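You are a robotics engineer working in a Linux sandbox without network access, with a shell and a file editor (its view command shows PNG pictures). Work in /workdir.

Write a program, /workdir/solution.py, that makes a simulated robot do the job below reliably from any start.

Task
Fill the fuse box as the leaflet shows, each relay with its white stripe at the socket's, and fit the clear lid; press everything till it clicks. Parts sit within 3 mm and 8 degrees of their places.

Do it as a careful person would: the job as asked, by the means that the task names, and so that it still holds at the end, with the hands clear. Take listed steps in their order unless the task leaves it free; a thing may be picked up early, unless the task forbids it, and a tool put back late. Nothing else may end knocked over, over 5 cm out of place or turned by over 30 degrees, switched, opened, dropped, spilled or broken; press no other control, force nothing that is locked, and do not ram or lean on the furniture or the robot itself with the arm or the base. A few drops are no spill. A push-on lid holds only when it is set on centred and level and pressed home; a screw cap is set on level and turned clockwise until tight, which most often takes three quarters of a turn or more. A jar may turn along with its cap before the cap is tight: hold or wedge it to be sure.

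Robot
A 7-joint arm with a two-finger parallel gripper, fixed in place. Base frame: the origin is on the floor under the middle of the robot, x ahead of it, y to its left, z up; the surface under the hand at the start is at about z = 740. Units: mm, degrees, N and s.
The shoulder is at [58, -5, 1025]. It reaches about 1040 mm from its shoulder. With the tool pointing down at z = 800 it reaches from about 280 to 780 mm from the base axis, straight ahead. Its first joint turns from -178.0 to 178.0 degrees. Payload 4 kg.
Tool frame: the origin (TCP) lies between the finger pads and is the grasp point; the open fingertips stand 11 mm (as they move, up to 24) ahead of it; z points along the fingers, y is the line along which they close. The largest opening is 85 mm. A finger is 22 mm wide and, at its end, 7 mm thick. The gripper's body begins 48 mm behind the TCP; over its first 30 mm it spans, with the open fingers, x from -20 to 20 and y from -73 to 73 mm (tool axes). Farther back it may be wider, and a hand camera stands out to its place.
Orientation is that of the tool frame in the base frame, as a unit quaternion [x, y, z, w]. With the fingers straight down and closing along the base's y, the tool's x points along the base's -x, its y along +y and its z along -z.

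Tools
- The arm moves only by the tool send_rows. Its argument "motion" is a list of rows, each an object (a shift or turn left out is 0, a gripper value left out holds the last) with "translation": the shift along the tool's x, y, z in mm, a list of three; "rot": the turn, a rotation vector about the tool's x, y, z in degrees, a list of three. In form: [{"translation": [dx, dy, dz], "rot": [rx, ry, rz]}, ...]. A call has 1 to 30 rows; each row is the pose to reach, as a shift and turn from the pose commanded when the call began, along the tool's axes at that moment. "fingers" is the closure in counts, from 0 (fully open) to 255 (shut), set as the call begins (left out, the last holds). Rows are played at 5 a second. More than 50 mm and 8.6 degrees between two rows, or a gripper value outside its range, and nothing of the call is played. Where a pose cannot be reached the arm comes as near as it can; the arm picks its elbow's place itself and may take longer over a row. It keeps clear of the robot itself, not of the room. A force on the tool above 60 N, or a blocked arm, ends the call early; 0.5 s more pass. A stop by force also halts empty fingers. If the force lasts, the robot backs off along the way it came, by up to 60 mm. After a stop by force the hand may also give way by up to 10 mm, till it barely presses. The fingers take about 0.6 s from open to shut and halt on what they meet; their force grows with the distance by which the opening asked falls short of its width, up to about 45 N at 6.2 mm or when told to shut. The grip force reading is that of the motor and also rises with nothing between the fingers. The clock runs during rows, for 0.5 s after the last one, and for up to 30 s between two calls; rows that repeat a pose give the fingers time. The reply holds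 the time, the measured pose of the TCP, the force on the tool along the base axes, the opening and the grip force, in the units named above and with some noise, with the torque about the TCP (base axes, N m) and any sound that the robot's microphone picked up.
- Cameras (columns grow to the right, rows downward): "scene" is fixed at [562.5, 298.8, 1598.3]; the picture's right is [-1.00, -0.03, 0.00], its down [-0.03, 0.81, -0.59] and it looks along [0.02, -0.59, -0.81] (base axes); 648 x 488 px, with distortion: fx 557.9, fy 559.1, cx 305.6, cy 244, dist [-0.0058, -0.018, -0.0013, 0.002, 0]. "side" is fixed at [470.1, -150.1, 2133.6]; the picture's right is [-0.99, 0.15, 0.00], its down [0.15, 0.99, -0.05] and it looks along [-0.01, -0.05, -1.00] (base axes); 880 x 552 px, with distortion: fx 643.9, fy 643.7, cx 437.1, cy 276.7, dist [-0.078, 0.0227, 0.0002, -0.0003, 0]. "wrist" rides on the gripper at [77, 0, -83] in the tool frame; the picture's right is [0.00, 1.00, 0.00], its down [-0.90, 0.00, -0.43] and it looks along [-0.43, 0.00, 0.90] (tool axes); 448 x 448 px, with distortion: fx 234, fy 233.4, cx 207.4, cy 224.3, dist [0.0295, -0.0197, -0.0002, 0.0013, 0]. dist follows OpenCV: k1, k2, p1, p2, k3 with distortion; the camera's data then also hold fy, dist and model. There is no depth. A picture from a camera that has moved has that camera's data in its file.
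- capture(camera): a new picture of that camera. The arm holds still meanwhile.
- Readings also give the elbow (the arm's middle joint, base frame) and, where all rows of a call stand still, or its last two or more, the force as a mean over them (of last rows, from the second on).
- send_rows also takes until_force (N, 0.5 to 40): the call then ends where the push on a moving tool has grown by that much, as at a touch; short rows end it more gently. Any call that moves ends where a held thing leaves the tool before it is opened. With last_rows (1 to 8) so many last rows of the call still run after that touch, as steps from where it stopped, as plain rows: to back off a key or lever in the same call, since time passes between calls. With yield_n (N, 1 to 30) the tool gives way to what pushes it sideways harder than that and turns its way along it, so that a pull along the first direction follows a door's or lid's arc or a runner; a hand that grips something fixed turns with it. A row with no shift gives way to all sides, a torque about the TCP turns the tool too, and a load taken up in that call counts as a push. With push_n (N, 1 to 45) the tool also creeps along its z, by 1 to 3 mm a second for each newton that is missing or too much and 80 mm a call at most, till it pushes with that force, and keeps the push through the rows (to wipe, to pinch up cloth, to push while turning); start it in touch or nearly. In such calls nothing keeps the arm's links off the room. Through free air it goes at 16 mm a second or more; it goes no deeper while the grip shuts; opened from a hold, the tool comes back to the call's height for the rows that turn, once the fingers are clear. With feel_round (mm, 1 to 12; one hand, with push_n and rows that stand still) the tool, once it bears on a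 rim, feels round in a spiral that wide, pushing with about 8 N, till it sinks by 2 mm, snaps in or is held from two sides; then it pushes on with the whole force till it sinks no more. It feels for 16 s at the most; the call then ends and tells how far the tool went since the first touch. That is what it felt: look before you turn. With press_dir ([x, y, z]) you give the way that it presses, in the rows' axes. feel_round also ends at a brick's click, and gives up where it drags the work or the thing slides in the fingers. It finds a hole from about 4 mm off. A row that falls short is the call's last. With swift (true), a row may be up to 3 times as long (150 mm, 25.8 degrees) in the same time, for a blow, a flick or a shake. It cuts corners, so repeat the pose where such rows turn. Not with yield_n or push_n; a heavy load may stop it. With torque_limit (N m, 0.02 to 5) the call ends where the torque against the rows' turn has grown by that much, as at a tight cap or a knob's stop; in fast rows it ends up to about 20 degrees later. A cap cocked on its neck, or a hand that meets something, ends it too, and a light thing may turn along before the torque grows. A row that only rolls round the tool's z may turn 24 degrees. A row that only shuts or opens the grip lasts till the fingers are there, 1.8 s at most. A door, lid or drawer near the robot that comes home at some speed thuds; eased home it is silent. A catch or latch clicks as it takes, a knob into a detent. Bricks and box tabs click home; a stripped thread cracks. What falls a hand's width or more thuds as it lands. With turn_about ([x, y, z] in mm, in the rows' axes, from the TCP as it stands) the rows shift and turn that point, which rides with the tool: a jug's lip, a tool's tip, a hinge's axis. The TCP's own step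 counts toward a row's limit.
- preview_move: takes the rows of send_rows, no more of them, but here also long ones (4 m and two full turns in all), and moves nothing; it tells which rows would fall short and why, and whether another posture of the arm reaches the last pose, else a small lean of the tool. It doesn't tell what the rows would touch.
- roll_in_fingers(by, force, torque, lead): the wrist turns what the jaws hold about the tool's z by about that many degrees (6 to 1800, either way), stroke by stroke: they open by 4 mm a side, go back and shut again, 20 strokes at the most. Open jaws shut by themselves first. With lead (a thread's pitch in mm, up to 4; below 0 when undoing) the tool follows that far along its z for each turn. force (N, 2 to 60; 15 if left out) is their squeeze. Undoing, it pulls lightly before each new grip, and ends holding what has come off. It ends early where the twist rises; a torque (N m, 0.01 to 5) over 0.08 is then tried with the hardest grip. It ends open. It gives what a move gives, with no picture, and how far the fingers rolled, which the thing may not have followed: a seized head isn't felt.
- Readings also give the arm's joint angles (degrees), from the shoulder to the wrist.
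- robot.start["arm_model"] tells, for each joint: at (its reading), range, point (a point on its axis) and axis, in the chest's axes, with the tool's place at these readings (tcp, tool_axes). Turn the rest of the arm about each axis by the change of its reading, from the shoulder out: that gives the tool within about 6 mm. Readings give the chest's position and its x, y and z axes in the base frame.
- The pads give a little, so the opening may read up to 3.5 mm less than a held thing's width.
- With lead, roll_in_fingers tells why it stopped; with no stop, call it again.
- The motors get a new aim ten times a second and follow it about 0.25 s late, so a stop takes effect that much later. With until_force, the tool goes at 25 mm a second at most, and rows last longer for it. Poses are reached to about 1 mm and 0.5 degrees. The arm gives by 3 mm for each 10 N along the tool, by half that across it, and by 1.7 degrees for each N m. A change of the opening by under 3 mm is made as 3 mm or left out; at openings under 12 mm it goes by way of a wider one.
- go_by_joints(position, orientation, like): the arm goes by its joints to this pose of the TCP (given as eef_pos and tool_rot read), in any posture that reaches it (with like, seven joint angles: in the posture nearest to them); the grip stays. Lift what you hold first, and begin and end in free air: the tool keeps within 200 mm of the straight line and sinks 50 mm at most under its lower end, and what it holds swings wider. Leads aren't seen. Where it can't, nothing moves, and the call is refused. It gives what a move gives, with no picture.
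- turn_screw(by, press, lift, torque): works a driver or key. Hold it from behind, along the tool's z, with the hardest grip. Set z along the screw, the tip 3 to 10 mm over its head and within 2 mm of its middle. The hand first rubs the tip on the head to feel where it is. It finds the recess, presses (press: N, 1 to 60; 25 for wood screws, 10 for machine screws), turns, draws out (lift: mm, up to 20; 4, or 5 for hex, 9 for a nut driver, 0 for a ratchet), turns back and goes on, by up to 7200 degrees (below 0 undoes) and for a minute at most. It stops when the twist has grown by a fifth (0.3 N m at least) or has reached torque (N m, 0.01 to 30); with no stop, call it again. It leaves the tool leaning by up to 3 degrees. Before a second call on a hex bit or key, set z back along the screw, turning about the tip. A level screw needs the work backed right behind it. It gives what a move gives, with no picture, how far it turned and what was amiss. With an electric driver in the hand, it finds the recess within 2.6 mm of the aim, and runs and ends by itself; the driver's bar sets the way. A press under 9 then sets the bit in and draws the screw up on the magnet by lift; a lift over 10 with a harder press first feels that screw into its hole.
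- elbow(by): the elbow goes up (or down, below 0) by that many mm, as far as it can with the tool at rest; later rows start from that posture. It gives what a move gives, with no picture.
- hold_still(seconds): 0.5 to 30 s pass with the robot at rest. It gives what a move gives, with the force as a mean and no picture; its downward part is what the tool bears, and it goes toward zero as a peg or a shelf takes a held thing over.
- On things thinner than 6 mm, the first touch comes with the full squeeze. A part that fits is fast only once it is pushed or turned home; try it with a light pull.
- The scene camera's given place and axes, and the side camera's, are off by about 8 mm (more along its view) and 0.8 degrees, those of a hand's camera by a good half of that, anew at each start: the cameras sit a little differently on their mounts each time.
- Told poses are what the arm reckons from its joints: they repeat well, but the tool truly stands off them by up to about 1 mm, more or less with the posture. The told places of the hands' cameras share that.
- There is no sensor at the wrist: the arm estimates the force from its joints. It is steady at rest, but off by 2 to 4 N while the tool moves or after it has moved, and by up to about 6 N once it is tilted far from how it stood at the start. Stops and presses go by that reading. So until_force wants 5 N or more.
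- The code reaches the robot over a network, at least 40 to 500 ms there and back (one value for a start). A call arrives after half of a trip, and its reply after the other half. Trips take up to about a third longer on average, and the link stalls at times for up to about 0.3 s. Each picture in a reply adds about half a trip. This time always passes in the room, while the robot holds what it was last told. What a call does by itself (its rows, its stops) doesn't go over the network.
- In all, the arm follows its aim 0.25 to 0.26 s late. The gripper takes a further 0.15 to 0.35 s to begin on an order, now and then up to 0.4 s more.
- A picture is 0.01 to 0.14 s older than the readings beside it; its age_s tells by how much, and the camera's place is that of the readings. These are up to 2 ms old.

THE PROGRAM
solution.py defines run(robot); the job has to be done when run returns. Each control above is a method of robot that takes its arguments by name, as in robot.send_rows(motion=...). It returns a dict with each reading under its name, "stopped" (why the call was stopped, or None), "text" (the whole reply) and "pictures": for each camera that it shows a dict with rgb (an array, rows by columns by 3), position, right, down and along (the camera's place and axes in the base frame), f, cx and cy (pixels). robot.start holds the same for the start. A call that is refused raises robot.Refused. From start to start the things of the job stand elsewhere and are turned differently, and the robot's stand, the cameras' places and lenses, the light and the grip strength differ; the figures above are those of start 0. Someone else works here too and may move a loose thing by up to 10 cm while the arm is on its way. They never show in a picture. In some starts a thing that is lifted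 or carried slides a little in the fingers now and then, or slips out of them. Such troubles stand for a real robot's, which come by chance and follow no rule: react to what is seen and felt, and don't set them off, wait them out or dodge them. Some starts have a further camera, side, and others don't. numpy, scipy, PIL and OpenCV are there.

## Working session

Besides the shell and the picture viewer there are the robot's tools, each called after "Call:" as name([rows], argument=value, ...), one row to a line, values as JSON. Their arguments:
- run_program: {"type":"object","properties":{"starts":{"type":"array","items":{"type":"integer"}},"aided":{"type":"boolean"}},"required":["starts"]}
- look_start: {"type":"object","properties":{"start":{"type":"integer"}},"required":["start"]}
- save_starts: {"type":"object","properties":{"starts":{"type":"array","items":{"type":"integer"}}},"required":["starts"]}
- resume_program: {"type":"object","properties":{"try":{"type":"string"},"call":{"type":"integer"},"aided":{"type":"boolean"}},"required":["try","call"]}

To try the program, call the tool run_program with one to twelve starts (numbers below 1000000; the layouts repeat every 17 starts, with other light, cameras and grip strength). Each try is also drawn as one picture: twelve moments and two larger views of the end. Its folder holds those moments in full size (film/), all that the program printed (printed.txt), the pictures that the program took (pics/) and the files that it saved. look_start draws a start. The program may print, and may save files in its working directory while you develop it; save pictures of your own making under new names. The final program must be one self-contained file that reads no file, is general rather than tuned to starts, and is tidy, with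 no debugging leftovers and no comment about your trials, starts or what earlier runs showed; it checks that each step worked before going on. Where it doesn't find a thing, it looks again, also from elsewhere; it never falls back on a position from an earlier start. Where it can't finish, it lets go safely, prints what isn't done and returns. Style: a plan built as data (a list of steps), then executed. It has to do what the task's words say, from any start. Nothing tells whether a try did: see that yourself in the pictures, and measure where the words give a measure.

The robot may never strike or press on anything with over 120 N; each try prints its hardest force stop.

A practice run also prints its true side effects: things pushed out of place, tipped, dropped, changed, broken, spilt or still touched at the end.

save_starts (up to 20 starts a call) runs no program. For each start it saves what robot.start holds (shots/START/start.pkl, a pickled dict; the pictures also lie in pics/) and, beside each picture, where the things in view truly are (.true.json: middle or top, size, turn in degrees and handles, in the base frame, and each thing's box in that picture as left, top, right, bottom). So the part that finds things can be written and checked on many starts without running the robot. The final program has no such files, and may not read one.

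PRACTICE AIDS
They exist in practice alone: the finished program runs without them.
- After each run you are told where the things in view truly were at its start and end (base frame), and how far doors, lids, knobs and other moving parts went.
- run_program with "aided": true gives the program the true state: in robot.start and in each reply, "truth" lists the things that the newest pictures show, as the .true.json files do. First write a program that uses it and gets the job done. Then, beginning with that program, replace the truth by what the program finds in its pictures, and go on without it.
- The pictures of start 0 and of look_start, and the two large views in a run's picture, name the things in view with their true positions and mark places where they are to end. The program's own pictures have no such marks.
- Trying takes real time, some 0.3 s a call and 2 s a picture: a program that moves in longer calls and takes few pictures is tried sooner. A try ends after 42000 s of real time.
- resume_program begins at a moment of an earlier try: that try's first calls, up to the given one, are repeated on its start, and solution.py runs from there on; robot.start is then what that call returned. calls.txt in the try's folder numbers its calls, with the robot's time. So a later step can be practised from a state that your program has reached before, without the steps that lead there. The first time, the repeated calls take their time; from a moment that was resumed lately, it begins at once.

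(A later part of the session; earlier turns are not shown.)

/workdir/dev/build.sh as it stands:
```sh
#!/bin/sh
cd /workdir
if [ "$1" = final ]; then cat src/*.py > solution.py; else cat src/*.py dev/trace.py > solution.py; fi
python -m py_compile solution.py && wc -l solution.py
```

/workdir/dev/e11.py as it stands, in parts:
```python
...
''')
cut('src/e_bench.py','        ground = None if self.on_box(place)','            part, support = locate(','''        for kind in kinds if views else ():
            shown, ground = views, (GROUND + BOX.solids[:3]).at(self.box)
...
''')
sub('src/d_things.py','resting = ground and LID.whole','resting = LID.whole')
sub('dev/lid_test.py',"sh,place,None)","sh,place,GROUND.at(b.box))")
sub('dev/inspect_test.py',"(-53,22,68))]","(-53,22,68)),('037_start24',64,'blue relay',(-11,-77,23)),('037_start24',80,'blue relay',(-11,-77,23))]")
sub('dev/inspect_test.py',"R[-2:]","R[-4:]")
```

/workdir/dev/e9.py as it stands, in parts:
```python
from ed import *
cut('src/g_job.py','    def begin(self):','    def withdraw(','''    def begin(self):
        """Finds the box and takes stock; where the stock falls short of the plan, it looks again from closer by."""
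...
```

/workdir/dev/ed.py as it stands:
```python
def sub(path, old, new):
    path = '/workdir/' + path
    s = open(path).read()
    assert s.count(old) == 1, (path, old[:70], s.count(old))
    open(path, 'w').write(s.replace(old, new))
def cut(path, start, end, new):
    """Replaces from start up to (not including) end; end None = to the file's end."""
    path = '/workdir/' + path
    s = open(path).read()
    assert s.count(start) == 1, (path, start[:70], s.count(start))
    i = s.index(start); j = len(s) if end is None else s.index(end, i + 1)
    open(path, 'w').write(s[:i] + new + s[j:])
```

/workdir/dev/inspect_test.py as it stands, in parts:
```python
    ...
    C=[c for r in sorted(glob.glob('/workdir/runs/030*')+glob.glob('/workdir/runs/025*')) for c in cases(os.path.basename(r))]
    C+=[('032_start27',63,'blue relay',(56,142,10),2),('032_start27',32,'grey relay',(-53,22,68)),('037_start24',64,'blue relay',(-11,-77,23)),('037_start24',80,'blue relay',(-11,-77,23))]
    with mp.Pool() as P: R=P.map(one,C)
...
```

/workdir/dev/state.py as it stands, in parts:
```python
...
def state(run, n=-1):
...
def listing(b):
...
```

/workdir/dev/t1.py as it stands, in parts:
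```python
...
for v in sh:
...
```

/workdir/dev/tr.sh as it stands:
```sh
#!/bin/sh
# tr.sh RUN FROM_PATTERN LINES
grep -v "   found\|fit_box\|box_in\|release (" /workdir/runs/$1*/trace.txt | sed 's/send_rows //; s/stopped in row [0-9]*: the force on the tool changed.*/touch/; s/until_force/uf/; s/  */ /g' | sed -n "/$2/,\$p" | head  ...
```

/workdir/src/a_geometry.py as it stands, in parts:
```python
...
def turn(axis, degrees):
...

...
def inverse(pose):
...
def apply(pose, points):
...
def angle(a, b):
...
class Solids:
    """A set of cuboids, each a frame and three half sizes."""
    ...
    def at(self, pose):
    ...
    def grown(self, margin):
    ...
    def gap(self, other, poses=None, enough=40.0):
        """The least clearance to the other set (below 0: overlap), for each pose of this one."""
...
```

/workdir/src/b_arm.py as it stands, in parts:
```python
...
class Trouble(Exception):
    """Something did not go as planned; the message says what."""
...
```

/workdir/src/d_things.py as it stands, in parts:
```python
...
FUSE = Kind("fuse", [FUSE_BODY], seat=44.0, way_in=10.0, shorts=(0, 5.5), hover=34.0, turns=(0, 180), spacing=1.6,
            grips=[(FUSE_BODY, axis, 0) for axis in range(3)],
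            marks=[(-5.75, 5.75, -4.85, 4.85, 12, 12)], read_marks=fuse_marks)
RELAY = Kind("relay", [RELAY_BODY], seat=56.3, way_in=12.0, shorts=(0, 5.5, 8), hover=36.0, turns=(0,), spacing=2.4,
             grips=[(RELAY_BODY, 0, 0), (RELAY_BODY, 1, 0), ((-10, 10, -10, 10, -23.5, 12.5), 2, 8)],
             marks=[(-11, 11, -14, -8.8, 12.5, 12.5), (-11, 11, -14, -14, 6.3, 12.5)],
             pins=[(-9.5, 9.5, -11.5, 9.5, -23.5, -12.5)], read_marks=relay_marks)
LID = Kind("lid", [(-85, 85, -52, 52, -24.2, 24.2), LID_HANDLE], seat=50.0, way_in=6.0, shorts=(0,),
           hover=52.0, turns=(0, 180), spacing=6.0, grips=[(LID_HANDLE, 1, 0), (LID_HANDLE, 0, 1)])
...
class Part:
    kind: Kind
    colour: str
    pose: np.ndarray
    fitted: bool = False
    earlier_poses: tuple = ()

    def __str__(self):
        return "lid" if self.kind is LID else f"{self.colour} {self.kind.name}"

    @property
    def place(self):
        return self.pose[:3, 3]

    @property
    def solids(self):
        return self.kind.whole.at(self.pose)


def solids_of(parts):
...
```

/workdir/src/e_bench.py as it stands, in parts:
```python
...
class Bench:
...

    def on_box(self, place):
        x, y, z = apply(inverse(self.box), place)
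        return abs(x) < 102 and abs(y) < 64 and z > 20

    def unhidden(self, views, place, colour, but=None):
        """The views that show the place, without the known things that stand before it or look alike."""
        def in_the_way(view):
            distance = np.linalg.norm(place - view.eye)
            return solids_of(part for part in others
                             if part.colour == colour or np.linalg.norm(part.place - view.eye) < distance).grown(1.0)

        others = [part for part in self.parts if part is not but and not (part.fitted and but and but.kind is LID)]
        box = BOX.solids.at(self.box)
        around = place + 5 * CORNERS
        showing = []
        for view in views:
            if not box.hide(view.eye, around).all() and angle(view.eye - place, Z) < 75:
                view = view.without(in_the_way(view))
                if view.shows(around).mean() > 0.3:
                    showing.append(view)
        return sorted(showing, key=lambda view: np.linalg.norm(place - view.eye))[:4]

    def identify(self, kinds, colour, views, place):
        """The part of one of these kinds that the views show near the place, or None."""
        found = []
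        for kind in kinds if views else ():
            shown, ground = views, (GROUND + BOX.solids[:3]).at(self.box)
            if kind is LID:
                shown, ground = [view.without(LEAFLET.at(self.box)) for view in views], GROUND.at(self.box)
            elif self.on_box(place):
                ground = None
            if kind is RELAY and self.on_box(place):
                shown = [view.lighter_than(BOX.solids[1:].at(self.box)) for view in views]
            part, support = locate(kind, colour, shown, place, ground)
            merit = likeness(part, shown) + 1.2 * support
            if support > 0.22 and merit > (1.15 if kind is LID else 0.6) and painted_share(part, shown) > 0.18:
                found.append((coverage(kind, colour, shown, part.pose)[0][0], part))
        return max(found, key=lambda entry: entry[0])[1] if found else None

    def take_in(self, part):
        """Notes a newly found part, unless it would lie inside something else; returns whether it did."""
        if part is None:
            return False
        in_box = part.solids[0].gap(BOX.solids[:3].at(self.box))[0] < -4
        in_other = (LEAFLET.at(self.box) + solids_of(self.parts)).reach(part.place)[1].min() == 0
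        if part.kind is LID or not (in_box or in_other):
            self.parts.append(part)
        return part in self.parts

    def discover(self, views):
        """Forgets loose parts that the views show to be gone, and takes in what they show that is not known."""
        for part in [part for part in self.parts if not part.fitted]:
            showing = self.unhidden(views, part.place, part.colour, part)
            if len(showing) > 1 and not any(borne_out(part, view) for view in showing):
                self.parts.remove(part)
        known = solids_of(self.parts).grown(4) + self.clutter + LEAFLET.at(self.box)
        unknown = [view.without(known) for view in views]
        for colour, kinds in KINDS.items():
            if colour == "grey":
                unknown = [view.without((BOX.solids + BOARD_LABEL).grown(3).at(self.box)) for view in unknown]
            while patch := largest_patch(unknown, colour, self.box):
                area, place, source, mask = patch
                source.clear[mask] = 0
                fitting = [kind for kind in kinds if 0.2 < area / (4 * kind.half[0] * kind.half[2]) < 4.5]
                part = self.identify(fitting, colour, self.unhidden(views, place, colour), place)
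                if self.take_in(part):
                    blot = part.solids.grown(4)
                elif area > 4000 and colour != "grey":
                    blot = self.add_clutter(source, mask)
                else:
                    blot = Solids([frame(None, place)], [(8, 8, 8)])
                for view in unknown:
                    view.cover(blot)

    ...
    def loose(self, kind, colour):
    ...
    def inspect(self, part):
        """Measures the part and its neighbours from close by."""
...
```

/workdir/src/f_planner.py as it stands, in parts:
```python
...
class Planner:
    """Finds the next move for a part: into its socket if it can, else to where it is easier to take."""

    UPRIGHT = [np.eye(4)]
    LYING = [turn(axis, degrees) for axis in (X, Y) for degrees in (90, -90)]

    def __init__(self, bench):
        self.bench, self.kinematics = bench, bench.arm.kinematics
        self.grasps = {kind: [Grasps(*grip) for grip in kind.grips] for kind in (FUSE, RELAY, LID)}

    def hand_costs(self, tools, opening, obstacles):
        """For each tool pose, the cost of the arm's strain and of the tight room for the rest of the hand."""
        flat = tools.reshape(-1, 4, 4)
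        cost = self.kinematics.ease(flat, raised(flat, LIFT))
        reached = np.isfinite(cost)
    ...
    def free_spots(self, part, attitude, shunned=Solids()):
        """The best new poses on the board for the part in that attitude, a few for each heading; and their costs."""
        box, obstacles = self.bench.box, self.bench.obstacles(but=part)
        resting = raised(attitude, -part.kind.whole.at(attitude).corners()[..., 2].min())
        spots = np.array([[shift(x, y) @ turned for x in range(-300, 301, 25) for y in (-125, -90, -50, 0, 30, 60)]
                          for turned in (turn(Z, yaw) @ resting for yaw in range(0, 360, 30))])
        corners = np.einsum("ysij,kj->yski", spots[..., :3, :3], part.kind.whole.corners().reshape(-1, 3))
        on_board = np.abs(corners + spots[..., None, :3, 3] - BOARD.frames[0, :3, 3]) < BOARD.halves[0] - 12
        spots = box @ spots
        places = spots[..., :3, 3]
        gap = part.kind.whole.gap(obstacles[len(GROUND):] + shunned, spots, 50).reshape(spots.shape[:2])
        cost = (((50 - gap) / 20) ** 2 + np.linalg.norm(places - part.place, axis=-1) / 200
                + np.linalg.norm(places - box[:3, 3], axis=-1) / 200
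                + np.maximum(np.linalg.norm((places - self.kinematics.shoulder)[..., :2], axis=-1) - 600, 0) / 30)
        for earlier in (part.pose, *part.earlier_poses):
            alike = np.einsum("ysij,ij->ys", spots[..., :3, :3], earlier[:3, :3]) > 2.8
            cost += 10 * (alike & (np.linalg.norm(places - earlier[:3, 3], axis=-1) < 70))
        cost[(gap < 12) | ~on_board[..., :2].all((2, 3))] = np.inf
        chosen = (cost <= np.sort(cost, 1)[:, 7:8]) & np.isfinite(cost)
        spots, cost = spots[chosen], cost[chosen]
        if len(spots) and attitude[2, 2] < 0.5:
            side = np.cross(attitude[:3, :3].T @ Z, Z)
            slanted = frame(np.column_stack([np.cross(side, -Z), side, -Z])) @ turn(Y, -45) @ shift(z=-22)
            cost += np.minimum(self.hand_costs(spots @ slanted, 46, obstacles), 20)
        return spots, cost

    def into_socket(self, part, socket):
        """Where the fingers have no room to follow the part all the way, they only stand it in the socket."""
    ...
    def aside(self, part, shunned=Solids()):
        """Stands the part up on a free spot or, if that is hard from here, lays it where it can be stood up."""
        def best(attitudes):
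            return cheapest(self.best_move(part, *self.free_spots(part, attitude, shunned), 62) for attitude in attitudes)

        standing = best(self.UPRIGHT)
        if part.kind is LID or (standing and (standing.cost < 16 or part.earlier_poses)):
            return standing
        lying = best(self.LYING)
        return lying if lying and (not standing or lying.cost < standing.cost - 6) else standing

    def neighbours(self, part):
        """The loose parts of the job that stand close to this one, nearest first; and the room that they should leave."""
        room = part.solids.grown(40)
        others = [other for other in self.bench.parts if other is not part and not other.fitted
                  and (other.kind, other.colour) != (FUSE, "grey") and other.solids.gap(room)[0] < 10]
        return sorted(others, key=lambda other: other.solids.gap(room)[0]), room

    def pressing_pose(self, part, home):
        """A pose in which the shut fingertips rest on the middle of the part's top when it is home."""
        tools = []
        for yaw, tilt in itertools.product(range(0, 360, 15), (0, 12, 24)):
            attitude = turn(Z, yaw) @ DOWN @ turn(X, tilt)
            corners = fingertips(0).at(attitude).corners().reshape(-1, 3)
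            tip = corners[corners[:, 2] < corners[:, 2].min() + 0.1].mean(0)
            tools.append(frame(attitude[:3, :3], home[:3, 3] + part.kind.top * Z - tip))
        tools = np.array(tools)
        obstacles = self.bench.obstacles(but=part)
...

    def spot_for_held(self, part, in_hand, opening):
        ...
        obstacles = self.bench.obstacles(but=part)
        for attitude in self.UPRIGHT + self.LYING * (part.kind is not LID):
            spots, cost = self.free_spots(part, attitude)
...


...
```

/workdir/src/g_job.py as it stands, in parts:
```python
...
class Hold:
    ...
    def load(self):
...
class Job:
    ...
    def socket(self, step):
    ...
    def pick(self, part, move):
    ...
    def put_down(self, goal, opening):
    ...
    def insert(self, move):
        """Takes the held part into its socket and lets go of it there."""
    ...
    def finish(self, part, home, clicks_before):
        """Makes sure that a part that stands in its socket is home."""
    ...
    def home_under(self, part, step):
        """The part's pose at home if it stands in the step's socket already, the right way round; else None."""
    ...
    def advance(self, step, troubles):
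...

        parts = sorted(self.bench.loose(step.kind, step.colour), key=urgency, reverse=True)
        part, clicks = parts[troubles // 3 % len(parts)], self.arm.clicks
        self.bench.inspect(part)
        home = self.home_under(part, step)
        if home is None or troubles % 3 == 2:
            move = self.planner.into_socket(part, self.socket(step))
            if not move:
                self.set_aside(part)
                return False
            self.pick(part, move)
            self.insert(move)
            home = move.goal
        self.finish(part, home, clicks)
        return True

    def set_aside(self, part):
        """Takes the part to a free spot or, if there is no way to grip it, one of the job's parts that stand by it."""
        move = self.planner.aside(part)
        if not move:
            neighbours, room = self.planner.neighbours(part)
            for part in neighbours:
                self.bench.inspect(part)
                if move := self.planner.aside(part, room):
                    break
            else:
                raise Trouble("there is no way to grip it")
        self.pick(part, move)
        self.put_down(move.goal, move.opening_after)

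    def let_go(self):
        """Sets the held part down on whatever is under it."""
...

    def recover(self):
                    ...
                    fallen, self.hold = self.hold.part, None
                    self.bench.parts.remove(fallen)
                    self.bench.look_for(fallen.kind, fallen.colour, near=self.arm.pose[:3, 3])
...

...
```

Call:
run_program(starts=[24,28], aided=true)

```text
start 24: the program ran to its end; ended at 1345 s after 583 calls; force stops 1, the hardest at 65 N; side effects: none; picture: runs/038_start24/film.png
truly, at the start (base frame, mm): grey relay middle [711.0, -153.0, 767.0], turned -135.0 degrees; blue relay middle [566.0, -166.0, 754.0], turned -16.0 degrees; grey relay middle [742.0, -78.0, 763.0], turned 40.0 degrees; orange relay middle [669.0, -195.0, 767.0], turned -135.0 degrees; yellow fuse middle [380.0, -576.0, 755.0], turned -28.0 degrees; red fuse middle [472.0, -524.0, 755.0], turned 178.0 degrees; green fuse middle [371.0, -699.0, 752.0], turned 100.0 degrees; pink fuse middle [433.0, -438.0, 755.0], turned 143.0 degrees; green fuse middle [321.0, -450.0, 753.0], turned 73.0 degrees; blue fuse middle [301.0, -549.0, 755.0], turned 77.0 degrees; pink fuse middle [399.0, -599.0, 755.0], turned -158.0 degrees; clear lid middle [782.0, -266.0, 781.0], turned -135.0 degrees
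truly, at the end (base frame, mm): grey relay middle [686.0, -326.0, 767.0], turned 81.0 degrees; blue relay middle [627.0, -417.0, 800.0], turned -135.0 degrees; grey relay middle [654.0, -390.0, 800.0], turned -135.0 degrees; orange relay middle [573.0, -470.0, 800.0], turned -135.0 degrees; yellow fuse middle [380.0, -576.0, 755.0], turned -28.0 degrees; red fuse middle [471.0, -524.0, 755.0], turned 178.0 degrees; green fuse middle [370.0, -699.0, 752.0], turned 100.0 degrees; pink fuse middle [433.0, -438.0, 755.0], turned 143.0 degrees; green fuse middle [320.0, -450.0, 752.0], turned 74.0 degrees; blue fuse middle [301.0, -549.0, 755.0], turned 77.0 degrees; pink fuse middle [399.0, -599.0, 755.0], turned -158.0 degrees; clear lid middle [811.0, -238.0, 781.0], turned 135.0 degrees; engine fuse box middle [595.0, -411.0, 777.0], turned -135.0 degrees; fuse box board middle [584.0, -400.0, 744.0], turned -135.0 degrees
grey relay into LAMP: forced drop
blue relay into FAN: forced drop
grey relay into HORN: there is no way to grip it
grey relay into HORN: there is no way to grip it
grey relay into HORN: there is no way to grip it
grey relay into HORN: there is no way to grip it
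grey relay into HORN: there is no way to grip it
grey relay into HORN: there is no way to grip it
grey relay into HORN: there is no way to grip it
grey relay into HORN: there is no way to grip it
orange relay into A/C: forced drop
grey relay into HORN: there is no way to grip it
grey relay into HORN: there is no way to grip it
grey relay into HORN: there is no way to grip it
grey relay into HORN: there is no way to grip it
grey relay into HORN: there is no way to grip it
grey relay into HORN: there is no way to grip it
grey relay into HORN: there is no way to grip it
grey relay into HORN: there is no way to grip it
not done: grey relay into HORN, yellow 60 A fuse, red 50 A fuse, first green 40 A fuse, first pink 30 A fuse, second green 40 A fuse, blue 20 A fuse, second pink 30 A fuse, clear lid
calls 583 pictures 163 cpu 109

start 28: the program ran to its end; ended at 5806 s after 2632 calls; force stops 0; side effects: none; picture: runs/038_start28/film.png
truly, at the start (base frame, mm): grey relay middle [711.0, -82.0, 767.0], turned -135.0 degrees; blue relay middle [521.0, -160.0, 756.0], turned 128.0 degrees; grey relay middle [761.0, -67.0, 763.0], turned -73.0 degrees; orange relay middle [669.0, -125.0, 767.0], turned -135.0 degrees; yellow fuse middle [330.0, -421.0, 755.0], turned -19.0 degrees; red fuse middle [511.0, -466.0, 755.0], turned -52.0 degrees; green fuse middle [349.0, -519.0, 755.0], turned 59.0 degrees; pink fuse middle [374.0, -371.0, 755.0], turned -85.0 degrees; green fuse middle [344.0, -385.0, 755.0], turned -113.0 degrees; blue fuse middle [305.0, -528.0, 755.0], turned -135.0 degrees; pink fuse middle [414.0, -492.0, 755.0], turned 81.0 degrees; clear lid middle [765.0, -221.0, 781.0], turned -130.0 degrees; engine fuse box middle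 [595.0, -340.0, 777.0], turned -135.0 degrees
truly, at the end (base frame, mm): grey relay middle [600.0, -373.0, 800.0], turned -134.0 degrees; blue relay middle [627.0, -346.0, 800.0], turned -135.0 degrees; grey relay middle [654.0, -319.0, 800.0], turned -135.0 degrees; orange relay middle [573.0, -400.0, 800.0], turned -135.0 degrees; yellow fuse middle [623.0, -275.0, 793.0], turned -135.0 degrees; red fuse middle [607.0, -291.0, 793.0], turned 45.0 degrees; green fuse middle [349.0, -519.0, 755.0], turned 59.0 degrees; pink fuse middle [383.0, -374.0, 761.0], turned -173.0 degrees; green fuse middle [436.0, -323.0, 761.0], turned -135.0 degrees; blue fuse middle [305.0, -528.0, 755.0], turned -135.0 degrees; pink fuse middle [414.0, -492.0, 755.0], turned 81.0 degrees; clear lid middle [793.0, -184.0, 781.0], turned 135.0 degrees; white fuse middle [457.0, -485.0, 761.0], turned -135.0 degrees; engine fuse box middle [594.0, -340.0, 777.0], turned -135.0 degrees; fuse box board middle [584.0, -330.0, 744.0], turned -135.0 degrees
grey relay into LAMP: forced drop
grey relay into LAMP: it is not where it was
grey relay into LAMP: there is no way to grip it
blue relay into FAN: forced drop
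grey relay into HORN: it is not where it was
grey relay into HORN: forced drop
orange relay into A/C: forced drop
yellow 60 A fuse: forced drop
red 50 A fuse: forced drop
red 50 A fuse: the fingers closed to 12.2 mm, not 14 mm
red 50 A fuse: there is no way to grip it
first green 40 A fuse: stopped in row 10: the held thing left the tool; the commanded pose is now the measured one
first green 40 A fuse: stopped in row 18: the held thing left the tool; the commanded pose is now the measured one
first pink 30 A fuse: stopped in row 6: the held thing left the tool; the commanded pose is now the measured one
first pink 30 A fuse: stopped in row 12: the held thing left the tool; the commanded pose is now the measured one
not done: first green 40 A fuse, first pink 30 A fuse, second green 40 A fuse, blue 20 A fuse, second pink 30 A fuse, clear lid
calls 2632 pictures 552 cpu 359
```

```bash
cd /workdir; dev/tr.sh 038_start24 "STEP blue" 70 140 | grep -v "elbow\|touch\|confirm\|carry" | sed 's/SURVEY.*/SURVEY/' | head -34; grep -n "60 N\|force stop\|above" runs/038_start24/trace.txt | cut -c1-200; echo; dev/tr.sh 038_start28 "STEP first green" 150 120 | grep "pick\|TROUBLE\|DROP\|STEP\|inspect" | head -44
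```

```text
[313] STEP blue relay into FAN
[330] inspect #163 pic45 blue relay (-152.9,-193.2,4.5) tilt 90 ERR (0.1,0.5,-0.8) tilt 90 yaw 4 13
[330] pick cost 3.0 w 28.0 op 46.0 tilt 0>0 to (-50.0,-125.0,14.0) up 0 short 0.0
[376] inspect #185 pic50 blue relay (-44.2,-124.3,13.9) tilt 90 ERR (0.1,-0.1,-0.4) tilt 90 yaw -51 14
[376] pick cost 6.3 w 28.0 op 46.0 tilt 45>45 to (-75.0,-125.0,23.5) up 1 short 0.0
[431] inspect #211 pic55 blue relay (-75.3,-125.4,17.8) tilt 0 ERR (0.0,0.3,-0.4) tilt 0 yaw -1 14
[431] pick cost 6.2 w 28.0 op 46.0 tilt 5>5 to (-19.0,27.0,56.3) up 1 short 0
[466] DROP #228 pic57 (-6.4,1.3,116.6) [('(126.3,-254.9,9.2)', 180)]
[466] TROUBLE in advance forced drop
[486] SURVEY
[505] SEARCH_BOX []
[533] SURVEY
[556] inspect #273 pic76 blue relay (126.6,-254.5,8.7) tilt 180 ERR (0.3,0.5,-0.5) tilt 180 yaw -0 13
[556] pick cost 7.0 w 28.0 op 46.0 tilt 55>35 to (50.0,-125.0,14.0) up 0 short 0.0
[619] inspect #302 pic81 blue relay (43.4,-124.8,13.8) tilt 90 ERR (-0.1,-0.6,-0.5) tilt 90 yaw 50 13
[619] pick cost 6.0 w 28.0 op 46.0 tilt 50>40 to (50.0,-125.0,23.5) up 1 short 0.0
[673] inspect #327 pic86 blue relay (50.4,-125.2,18.0) tilt 0 ERR (0.5,-0.3,-0.3) tilt 0 yaw 0 13
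[673] pick cost 6.2 w 28.0 op 46.0 tilt 5>5 to (-19.0,27.0,56.3) up 1 short 0
[720] set_in True (-0.2,0.3,3.2)
[723] height pic89 4.6 blue relay (-19.0,27.0,50.8) tilt 0 ERR (-0.1,-0.1,-5.4) tilt 0 yaw -0
[723] FINGERTIPS
[736] #360 {'uf': 35.0} 35 (-17.4,30.9,94.7) F (0.6,-1.3,3.9) op 9.9 snap stopped in row 20: the force on the tool passed its limit at 65 N 
[744] height pic90 -0.7 blue relay (-19.0,27.0,50.8) tilt 0 ERR (-0.1,-0.1,-0.4) tilt 0 yaw -0
[744] STEP grey relay into HORN
[762] inspect #371 pic93 grey relay (-124.9,4.5,17.6) tilt 180 ERR (0.1,0.1,-0.6) tilt 180 yaw 1 13
[779] inspect #377 pic96 clear lid (-237.4,30.4,31.3) tilt 0 ERR (0.0,0.1,-0.9) tilt 0 yaw -0 13
[779] pick cost 18.0 w 14.0 op 32.0 tilt 35>35 to (-275.0,30.0,24.2) up 1 short 0.0
[838] inspect #405 pic101 grey relay (-124.2,4.7,18.0) tilt 180 ERR (0.7,0.4,-0.3) tilt 180 yaw -0 13
[838] TROUBLE in advance there is no way to grip it
[862] inspect #412 pic104 grey relay (-124.3,4.8,17.8) tilt 180 ERR (0.7,0.5,-0.4) tilt 180 yaw -0 13
[862] TROUBLE in advance there is no way to grip it
[886] inspect #419 pic107 grey relay (-124.3,4.7,17.9) tilt 180 ERR (0.6,0.4,-0.3) tilt 180 yaw -0 13
[886] TROUBLE in advance there is no way to grip it
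[910] inspect #426 pic110 grey relay (-124.2,4.7,17.8) tilt 180 ERR (0.8,0.4,-0.4) tilt 180 yaw -0 13

[1807] STEP first green 40 A fuse
[1836] inspect #854 pic201 green fuse (209.1,-145.5,5.6) tilt 90 ERR (0.5,0.4,-0.5) tilt 90 yaw -1 14
[1836] pick cost 7.9 w 14.0 op 32.0 tilt 0>0 to (100.0,-125.0,6.0) up 0 short 0.0
[1888] inspect #882 pic206 green fuse (100.5,-125.1,5.7) tilt 90 ERR (0.1,0.3,-0.3) tilt 90 yaw -0 14
[1888] pick cost 12.3 w 14.0 op 32.0 tilt 55>35 to (100.0,-125.0,12.0) up 1 short 0.0
[1949] inspect #911 pic211 green fuse (100.4,-124.5,11.9) tilt 0 ERR (0.7,0.2,-0.2) tilt 0 yaw 0 14
[1949] pick cost 3.2 w 12.0 op 30.0 tilt 0>0 to (100.0,-125.0,12.0) up 1 short 0.0
[2001] inspect #939 pic216 green fuse (99.8,-124.5,12.0) tilt 0 ERR (0.0,0.2,-0.0) tilt 0 yaw 0 14
[2001] pick cost 3.2 w 12.0 op 30.0 tilt 0>0 to (100.0,-125.0,12.0) up 1 short 0.0
[2059] inspect #968 pic221 green fuse (99.5,-124.4,11.8) tilt 0 ERR (-0.2,0.2,-0.3) tilt 0 yaw -0 14
[2059] pick cost 3.2 w 12.0 op 30.0 tilt 0>0 to (100.0,-125.0,12.0) up 1 short 0.0
[2126] inspect #996 pic226 green fuse (99.9,-124.7,11.8) tilt 0 ERR (0.2,-0.0,-0.2) tilt 0 yaw 0 14
[2126] pick cost 3.2 w 12.0 op 30.0 tilt 0>0 to (100.0,-125.0,12.0) up 1 short 0.0
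[2191] inspect #1024 pic231 green fuse (100.3,-124.3,11.8) tilt 0 ERR (0.6,0.4,-0.2) tilt 0 yaw 1 14
[2191] pick cost 3.2 w 12.0 op 30.0 tilt 0>0 to (100.0,-125.0,12.0) up 1 short 0.0
[2255] inspect #1053 pic236 green fuse (99.5,-124.8,12.1) tilt 0 ERR (0.5,0.6,0.0) tilt 0 yaw 1 14
[2255] pick cost 3.2 w 12.0 op 30.0 tilt 0>0 to (100.0,-125.0,12.0) up 1 short 0.0
[2313] inspect #1077 pic241 green fuse (100.2,-124.8,11.8) tilt 0 ERR (0.5,-0.2,-0.3) tilt 0 yaw 0 14
[2313] pick cost 3.2 w 12.0 op 30.0 tilt 0>0 to (100.0,-125.0,12.0) up 1 short 0.0
[2370] inspect #1100 pic246 green fuse (99.8,-124.8,11.9) tilt 0 ERR (0.1,-0.1,-0.1) tilt 0 yaw 1 14
[2370] pick cost 3.2 w 12.0 op 30.0 tilt 0>0 to (100.0,-125.0,12.0) up 1 short 0.0
[2431] inspect #1125 pic251 green fuse (100.3,-125.2,11.8) tilt 0 ERR (-0.1,0.1,-0.2) tilt 0 yaw 1 14
[2431] pick cost 3.2 w 12.0 op 30.0 tilt 0>0 to (100.0,-125.0,12.0) up 1 short 0.0
[2459] TROUBLE in go stopped in row 10: the held thing left the tool; the commanded pose is now the measured one
[2537] inspect #1178 pic271 green fuse (99.0,-126.7,11.8) tilt 0 ERR (-0.1,0.1,-0.2) tilt 0 yaw -1 14
[2537] pick cost 3.2 w 12.0 op 30.0 tilt 0>0 to (100.0,-125.0,12.0) up 1 short 0.0
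[2587] inspect #1204 pic276 green fuse (100.2,-124.8,12.0) tilt 0 ERR (0.5,-0.2,-0.1) tilt 0 yaw 0 14
[2587] pick cost 3.2 w 12.0 op 30.0 tilt 0>0 to (100.0,-125.0,12.0) up 1 short 0.0
[2640] inspect #1229 pic281 green fuse (99.9,-125.1,11.8) tilt 0 ERR (-0.6,0.3,-0.3) tilt 0 yaw 1 14
[2640] pick cost 3.2 w 12.0 op 30.0 tilt 0>0 to (100.0,-125.0,12.0) up 1 short 0.0
[2703] inspect #1254 pic286 green fuse (99.8,-124.4,11.7) tilt 0 ERR (0.1,0.3,-0.4) tilt 0 yaw 1 14
[2703] pick cost 3.2 w 12.0 op 30.0 tilt 0>0 to (100.0,-125.0,12.0) up 1 short 0.0
[2730] TROUBLE in go stopped in row 18: the held thing left the tool; the commanded pose is now the measured one
[2808] inspect #1304 pic306 green fuse (98.1,-127.9,11.8) tilt 0 ERR (0.5,0.3,-0.3) tilt 0 yaw -1 14
[2808] pick cost 3.2 w 12.0 op 30.0 tilt 0>0 to (100.0,-125.0,12.0) up 1 short 0.0
[2842] STEP first pink 30 A fuse
[2867] inspect #1333 pic311 pink fuse (177.8,-134.4,5.4) tilt 90 ERR (0.3,0.1,-0.7) tilt 90 yaw -1 14
[2867] pick cost 5.1 w 14.0 op 32.0 tilt 0>0 to (175.0,-125.0,6.0) up 0 short 0.0
[2934] inspect #1362 pic316 pink fuse (175.6,-124.7,5.5) tilt 90 ERR (0.2,0.6,-0.5) tilt 90 yaw -1 14
[2934] pick cost 13.4 w 14.0 op 32.0 tilt 30>60 to (175.0,-125.0,12.0) up 1 short 0.0
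[2990] inspect #1389 pic321 pink fuse (176.4,-124.6,11.7) tilt 0 ERR (0.3,0.0,-0.4) tilt 0 yaw -0 14
[2990] pick cost 3.4 w 12.0 op 30.0 tilt 0>0 to (175.0,-125.0,12.0) up 1 short 0.0
[3042] inspect #1416 pic326 pink fuse (174.5,-125.1,12.0) tilt 0 ERR (0.6,0.2,-0.1) tilt 0 yaw 0 14
[3042] pick cost 3.4 w 12.0 op 30.0 tilt 0>0 to (175.0,-125.0,12.0) up 1 short 0.0
```

```bash
cd /workdir/dev; python - <<'E'
from state import *
b,l=state('038_start28',211); listing(b)
L=pickle.load(open('/workdir/runs/038_start28/looks.pkl','rb'))
last=None
for l in L[20:215]:
    s=[(c,k,apply(inverse(l['box']),p[:3,3]).round().tolist(),round(angle(p[:3,2],Z))) for k,c,p,f,h in l['parts'] if not f and not h and np.abs(apply(inverse(l['box']),p[:3,3])[:2]/(115,80)).max()<1]
    if s!=last: print(l['n'],s)
    last=s
E
grep "DROP" ../runs/038_start28/trace.txt | cut -c1-150; ./tr.sh 038_start28 "STEP red" 100 130 | grep "pick\|TROUBLE\|DROP\|STEP\|inspect" | head -14
```

```text
0 pink fuse [234.9 -20.1   5.5] tilt 90 False
1 pink fuse [ 178.3 -134.6    5.4] tilt 90 False
2 green fuse [300.  -47.    5.7] tilt 90 False
3 green fuse [  99.9 -125.1   11.6] tilt 0 False
4 blue fuse [336.8 -71.9   5.6] tilt 90 False
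5 lid [-251.2   29.6   23.2] tilt 0 False
6 grey relay [-57.   27.   56.3] tilt 0 True
7 grey fuse [199.8   5.1  11.4] tilt 0 False
8 blue relay [-19.   27.   56.3] tilt 0 True
9 grey relay [19.  27.  56.3] tilt 0 True
10 orange relay [57.  27.  56.3] tilt 0 True
11 yellow fuse [-66. -26.  44.] tilt 0 True
12 grey fuse [ -6.1 -30.5  66.4] tilt 60 False
13 red fuse [-44. -26.  44.] tilt 0 True
21 []
27 [('grey', 'fuse', [-89.0, 19.0, 34.0], 91)]
30 [('grey', 'fuse', [-89.0, 19.0, 34.0], 91), ('grey', 'relay', [-67.0, 2.0, 51.0], 150)]
33 [('grey', 'fuse', [-74.0, 35.0, 54.0], 56), ('grey', 'relay', [-97.0, 17.0, 20.0], 180)]
36 [('grey', 'fuse', [-74.0, 35.0, 54.0], 56), ('grey', 'relay', [-102.0, 16.0, 21.0], 168)]
49 [('grey', 'relay', [-57.0, 27.0, 53.0], 2), ('grey', 'fuse', [-74.0, 35.0, 54.0], 56), ('grey', 'relay', [-102.0, 16.0, 21.0], 168)]
50 [('grey', 'fuse', [-74.0, 35.0, 54.0], 56), ('grey', 'relay', [-102.0, 16.0, 21.0], 168)]
63 [('grey', 'fuse', [-74.0, 35.0, 54.0], 56), ('grey', 'relay', [-102.0, 16.0, 21.0], 168), ('blue', 'relay', [-60.0, -78.0, 14.0], 90)]
66 [('grey', 'fuse', [-74.0, 35.0, 54.0], 56), ('grey', 'relay', [-102.0, 16.0, 21.0], 168), ('blue', 'relay', [-60.0, -77.0, 14.0], 90)]
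67 [('grey', 'fuse', [-74.0, 35.0, 54.0], 56), ('grey', 'relay', [-102.0, 16.0, 21.0], 168)]
78 [('grey', 'fuse', [-74.0, 35.0, 54.0], 56), ('grey', 'relay', [-102.0, 16.0, 21.0], 168), ('blue', 'relay', [-19.0, 26.0, 55.0], 1)]
79 [('grey', 'fuse', [-74.0, 35.0, 54.0], 56), ('grey', 'relay', [-102.0, 16.0, 21.0], 168)]
82 [('grey', 'fuse', [-74.0, 35.0, 54.0], 56), ('grey', 'relay', [-104.0, 16.0, 20.0], 175)]
90 [('grey', 'fuse', [-91.0, 40.0, 80.0], 63)]
108 []
111 [('grey', 'relay', [16.0, 22.0, 68.0], 28)]
115 []
116 [('grey', 'relay', [19.0, 26.0, 55.0], 1)]
117 []
135 [('orange', 'relay', [57.0, 26.0, 54.0], 1)]
136 []
152 [('grey', 'fuse', [-20.0, -32.0, 37.0], 90)]
164 [('yellow', 'fuse', [-66.0, -26.0, 44.0], 1), ('grey', 'fuse', [-20.0, -32.0, 37.0], 90)]
165 [('grey', 'fuse', [-20.0, -32.0, 37.0], 90)]
181 [('grey', 'fuse', [-20.0, -32.0, 37.0], 90), ('red', 'fuse', [-40.0, -31.0, 55.0], 119)]
184 [('grey', 'fuse', [-6.0, -31.0, 66.0], 60), ('red', 'fuse', [-41.0, -32.0, 52.0], 90)]
188 [('grey', 'fuse', [-6.0, -31.0, 66.0], 60), ('red', 'fuse', [-37.0, -29.0, 50.0], 83)]
191 [('grey', 'fuse', [-6.0, -31.0, 66.0], 60), ('red', 'fuse', [-37.0, -30.0, 51.0], 88)]
192 [('grey', 'fuse', [-6.0, -31.0, 66.0], 60)]
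198 [('grey', 'fuse', [-6.0, -31.0, 66.0], 60), ('red', 'fuse', [-44.0, -27.0, 43.0], 1)]
199 [('grey', 'fuse', [-6.0, -31.0, 66.0], 60)]
[142] DROP #65 pic23 (-66.5,10.4,116.8) [('(-104.0,15.2,27.0)', 175), ('(-311.1,-76.2,14.0)', 90)]
[443] DROP #210 pic59 (-6.0,0.8,116.1) [('(-60.8,-83.1,14.0)', 90)]
[881] DROP #414 pic104 (23.0,29.8,115.0) [('(17.6,23.8,64.0)', 29), ('(-57.4,26.5,51.0)', 0)]
[1016] DROP #484 pic121 (43.4,-0.6,117.0) [('(102.6,-120.4,14.0)', 90)]
[1265] DROP #596 pic145 (-75.5,-20.3,104.2) [('(-136.5,-17.4,7.0)', 90)]
[1588] DROP #745 pic174 (-41.3,-33.9,103.5) [('(-41.8,-34.3,54.0)', 0)]
[1467] STEP red 50 A fuse
[1487] inspect #698 pic167 red fuse (147.8,29.6,5.5) tilt 90 ERR (0.1,0.0,-0.5) tilt 90 yaw -0 14
[1487] pick cost 14.6 w 14.0 op 32.0 tilt 30>60 to (-0.0,-125.0,12.0) up 1 short 0.0
[1548] inspect #726 pic172 red fuse (-1.1,-125.8,12.0) tilt 0 ERR (0.2,-0.3,-0.1) tilt 0 yaw -1 14
[1548] pick cost 5.4 w 12.0 op 30.0 tilt 0>0 to (-44.0,-26.0,44.0) up 1 short 0
[1588] DROP #745 pic174 (-41.3,-33.9,103.5) [('(-41.8,-34.3,54.0)', 0)]
[1588] TROUBLE in advance forced drop
[1639] inspect #765 pic183 red fuse (-41.1,-32.1,52.4) tilt 90 ERR (0.7,2.1,-1.6) tilt 0 yaw -58 14
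[1639] pick cost 9.8 w 14.0 op 20.0 tilt 5>5 to (-25.0,-125.0,6.0) up 0 short 0.0
[1665] TROUBLE in pick the fingers closed to 12.2 mm, not 14 mm
[1678] inspect #784 pic187 red fuse (-37.2,-29.2,49.9) tilt 83 ERR (2.4,1.6,-4.1) tilt 0 yaw 83 14
[1678] TROUBLE in advance there is no way to grip it
[1698] inspect #790 pic190 red fuse (-37.0,-30.4,51.0) tilt 88 ERR (2.6,0.4,-3.1) tilt 0 yaw 57 14
[1698] pick cost 8.5 w 12.0 op 23.0 tilt 12>10 to (-25.0,-125.0,7.0) up 0 short 0.0
```

```bash
cd /workdir/dev; python t1.py 038_start28 "(181,182,183)" red FUSE
```

```text
[('grey relay', [-57.0, 27.0, 56.0]), ('blue relay', [-19.0, 27.0, 56.0]), ('grey relay', [19.0, 27.0, 56.0]), ('yellow fuse', [-66.0, -26.0, 44.0]), ('grey fuse', [-20.0, -32.0, 37.0]), ('red fuse', [-40.0, -31.0, 55.0])]
3
[-40.35 -32.42  52.22] 84.45623724458969 0.2741594470710951 0.8428544831470198 0.495505030902413 [np.True_, np.True_, np.True_] red fuse
(np.float64(0.10888865355033799), np.float64(0.4436861878098176)) 0.2675963158345932 0.8444763674870553
(np.float64(0.1400749528273376), np.float64(0.28537217127584075)) 0.2569270231420411 0.8418480572001487
(np.float64(0.2559165265876766), np.float64(0.219607069308587)) 0.328054530211952 0.8162790308876811
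```

View /workdir/v/a.png

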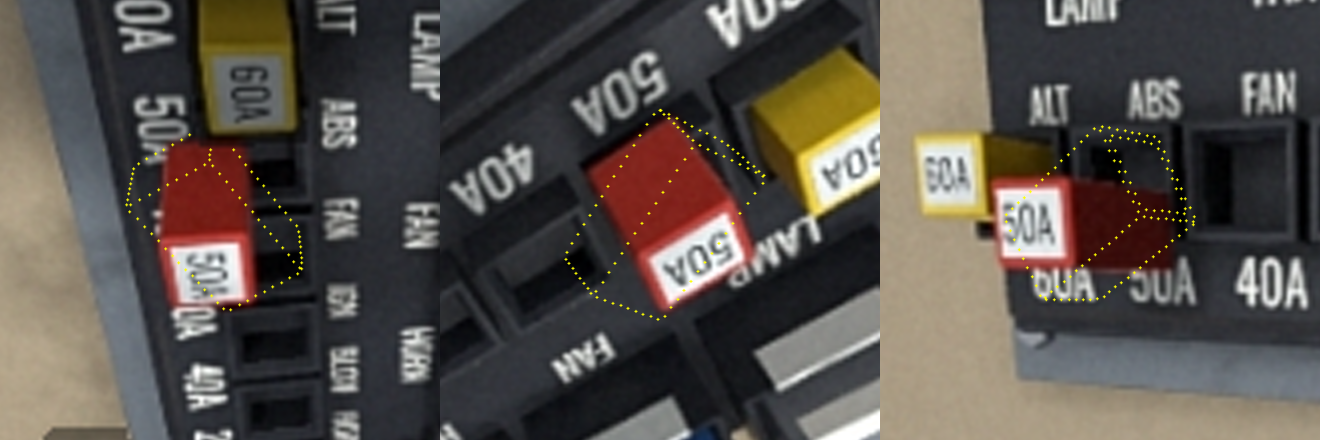

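```bash
cd /workdir/dev; cat > e12.py <<'E'
from ed import *
cut('src/e_bench.py','    def on_box(self, place):','    def unhidden(','''    def by_box(self, place, margin):
        x, y, _ = apply(inverse(self.box), place)
        return abs(x) < 102 + margin and abs(y) < 64 + margin

    def on_box(self, place):
        return self.by_box(place, 0) and place[2] > self.box[2, 3] + 20

''')
sub('src/e_bench.py','''            if kind is RELAY and self.on_box(place):
''','''            if kind is not LID and (self.on_box(place) if colour == "grey" else self.by_box(place, 30)):
''')
sub('src/e_bench.py','''        if part.kind is LID or not (in_box or in_other):
''','''        mere_print = part.spare and self.by_box(part.place, 15)
        if part.kind is LID or not (in_box or in_other or mere_print):
''')
sub('src/d_things.py','''    @property
    def solids(self):
        return self.kind.whole.at(self.pose)
''','''    @property
    def solids(self):
        return self.kind.whole.at(self.pose)

    @property
    def spare(self):
        """Whether this is the white fuse, which the leaflet does not call for."""
        return self.kind is FUSE and self.colour == "grey"
''')
cut('src/f_planner.py','        standing = best(self.UPRIGHT)','    def pressing_pose(','''        standing = best(self.UPRIGHT)
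        if part.kind is LID or (standing and (standing.cost < 16 or part.earlier_poses)):
            return standing
        lying = best(self.LYING)
        if lying and (not standing or lying.cost < standing.cost - 6):
            return lying
        return standing or best(self.OVERTURNED)

    def in_the_way(self, part, room):
        """The job's other loose parts in or at that room, nearest first."""
        others = [other for other in self.bench.parts if other is not part and not other.fitted and not other.spare]
        return sorted((other for other in others if other.solids.gap(room)[0] < 10),
                      key=lambda other: other.solids.gap(room)[0])

''')
sub('src/f_planner.py','''for degrees in (90, -90)]
''','''for degrees in (90, -90)]
    OVERTURNED = [turn(X, 180)]
''')
sub('src/f_planner.py','attitude[2, 2] < 0.5:','abs(attitude[2, 2]) < 0.5:')
sub('src/f_planner.py','self.UPRIGHT + self.LYING * (part.kind is not LID)','self.UPRIGHT + (self.LYING + self.OVERTURNED) * (part.kind is not LID)')
cut('src/g_job.py','        parts = sorted(self.bench.loose(step','    def let_go(','''        parts = sorted(self.bench.loose(step.kind, step.colour), key=urgency, reverse=True)
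        part, clicks = parts[troubles // 3 % len(parts)], self.arm.clicks
        self.bench.inspect(part)
        home = self.home_under(part, step)
        if home is None or troubles % 3 == 2:
            move = self.planner.into_socket(part, self.socket(step))
            if not move:
                self.make_way(part, self.socket(step))
                return False
            self.pick(part, move)
            self.insert(move)
            home = move.goal
        self.finish(part, home, clicks)
        return True

    def make_way(self, part, socket):
        """Takes to a free spot what lies at the socket, else the part itself, else a part that stands by it."""
        at_socket, by_part = part.kind.whole.at(socket).grown(15), part.solids.grown(40)
        options = ([(other, at_socket) for other in self.planner.in_the_way(part, at_socket)] + [(part, Solids())]
                   + [(other, by_part) for other in self.planner.in_the_way(part, by_part)])
        for thing, room in options:
            if thing is not part:
                self.bench.inspect(thing)
            if move := self.planner.aside(thing, room):
                self.pick(thing, move)
                self.put_down(move.goal, move.opening_after)
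                return
        raise Trouble("there is no way to grip it")

''')
sub('dev/inspect_test.py',"80,'blue relay',(-11,-77,23))]","80,'blue relay',(-11,-77,23))]+[('038_start28',n,'red fuse',(-42,-34,54)) for n in (183,187,190)]+[('038_start28',n,'grey relay',(-104,15,27)) for n in (32,35)]")
sub('dev/inspect_test.py',"R[-4:]","R[-9:]")
E
python e12.py;  OMP_NUM_THREADS=1 python inspect_test.py; ./tr.sh 038_start28 "STEP grey" 60 130 | grep "pick\|TROUBLE\|DROP\|STEP\|inspect" | head -14
```

```text
('038_start28', 32, 'grey relay', (-104, 15, 27)) None
('038_start28', 35, 'grey relay', (-104, 15, 27)) [ 1.92 -7.15  1.    0.    0.42]
271 mean err 0.6629524298376098 time 0.606940640490775
fuse [0.28 0.39 0.51 0.57 0.74]
grey relay [0.31 0.42 0.53 0.57 0.69]
relay [0.31 0.46 0.54 0.6  0.79]
lid [0.36 0.36 0.39 0.46 0.49]
('032_start27', 63, 'blue relay', (56, 142, 10), 2) [ 1.42 -0.06  1.    0.    0.59]
('032_start27', 32, 'grey relay', (-53, 22, 68)) [ 0.36 -1.61  1.    0.    0.61]
('037_start24', 64, 'blue relay', (-11, -77, 23)) [ 1.13 -0.73  1.    0.    0.56]
('037_start24', 80, 'blue relay', (-11, -77, 23)) [ 0.92 -0.15  1.    0.    0.55]
('038_start28', 183, 'red fuse', (-42, -34, 54)) [0.71 1.04 1.   0.   0.71]
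('038_start28', 187, 'red fuse', (-42, -34, 54)) [0.68 0.2  1.   0.   0.63]
('038_start28', 190, 'red fuse', (-42, -34, 54)) [0.51 0.23 1.   0.   0.57]
('038_start28', 32, 'grey relay', (-104, 15, 27)) None
('038_start28', 35, 'grey relay', (-104, 15, 27)) [ 1.92 -7.15  1.    0.    0.42]
[71] STEP grey relay into LAMP
[109] inspect #46 pic21 grey relay (-265.2,-100.5,17.6) tilt 0 ERR (-0.1,0.3,-0.5) tilt 0 yaw 0 13
[109] pick cost 3.1 w 28.0 op 46.0 tilt 0>0 to (-57.0,27.0,56.3) up 1 short 0
[142] DROP #65 pic23 (-66.5,10.4,116.8) [('(-104.0,15.2,27.0)', 175), ('(-311.1,-76.2,14.0)', 90)]
[142] TROUBLE in advance forced drop
[189] TROUBLE in inspect it is not where it was
[204] inspect #92 pic35 grey relay (-102.7,16.3,26.2) tilt 168 ERR (1.3,1.1,-0.9) tilt 175 yaw -4 14
[221] inspect #98 pic38 clear lid (-205.8,36.1,31.5) tilt 0 ERR (0.8,0.5,-0.5) tilt 0 yaw -0 14
[221] TROUBLE in advance there is no way to grip it
[241] inspect #106 pic41 grey relay (-310.8,-75.6,13.6) tilt 90 ERR (0.3,0.6,-0.4) tilt 90 yaw -3 14
[241] pick cost 9.2 w 28.0 op 46.0 tilt 30>60 to (25.0,-125.0,23.5) up 1 short 0.0
[301] inspect #135 pic46 grey relay (22.9,-124.1,17.4) tilt 0 ERR (0.2,-0.1,-0.6) tilt 0 yaw -0 14
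[301] pick cost 4.6 w 28.0 op 46.0 tilt 0>0 to (-57.0,27.0,56.3) up 1 short 0
[346] STEP blue relay into FAN
```

```bash
cd /workdir/dev; cat > e13.py <<'E'
from ed import *
sub('src/e_bench.py','''    def discover(self, views):''','''    def forget(self, part):
        self.parts = [other for other in self.parts if other is not part]

    def discover(self, views):''')
s=open('/workdir/src/e_bench.py').read().replace('self.parts.remove(part)','self.forget(part)'); open('/workdir/src/e_bench.py','w').write(s)
sub('src/g_job.py','self.bench.parts.remove(fallen)','self.bench.forget(fallen)')
sub('src/g_job.py','if move := self.planner.aside(thing, room):','if thing in self.bench.parts and (move := self.planner.aside(thing, room)):')
E
python e13.py; cd ..; dev/build.sh final; python -m pyflakes solution.py 2>&1 | head; awk 'length>120 {print FILENAME":"FNR": "$0}' src/*.py; python - <<'E'
import re,collections
s=open('/workdir/solution.py').read()
names=set(re.findall(r'def (\w+)',s))|set(re.findall(r'^\s*([A-Z_]{3,}) =',s,re.M))
print([n for n in names if len(re.findall(r'\b'+n+r'\b',s))<2])
E
```

```text
1856 solution.py
python3.13: No module named pyflakes
src/c_pictures.py:91:             view.paints = {"grey": self.paint("grey") * ramp(light / np.percentile(dark, 40), 1.4, 1.8).astype(np.float32)}
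src/e_bench.py:382:         box, support = sharpen(BOX, [view.without(fitted.grown(1))], self.box, (0.6, 0.6, 0.3, 0.01, 0.01, 0.1), (2, 1.5, 1.5))
src/f_planner.py:89:             leaving, opening_after = finger_costs(raised(goals[0], short) @ poses, cost < np.inf, width, obstacles, (10, 4))
src/f_planner.py:96:                 total = cost[row] + goal_costs + self.hand_costs(goals @ poses[chosen], opening_after[chosen], obstacles)
src/f_planner.py:137:             return cheapest(self.best_move(part, *self.free_spots(part, attitude, shunned), 62) for attitude in attitudes)
['__len__', '__add__', 'run', '__getitem__', '__str__']
```

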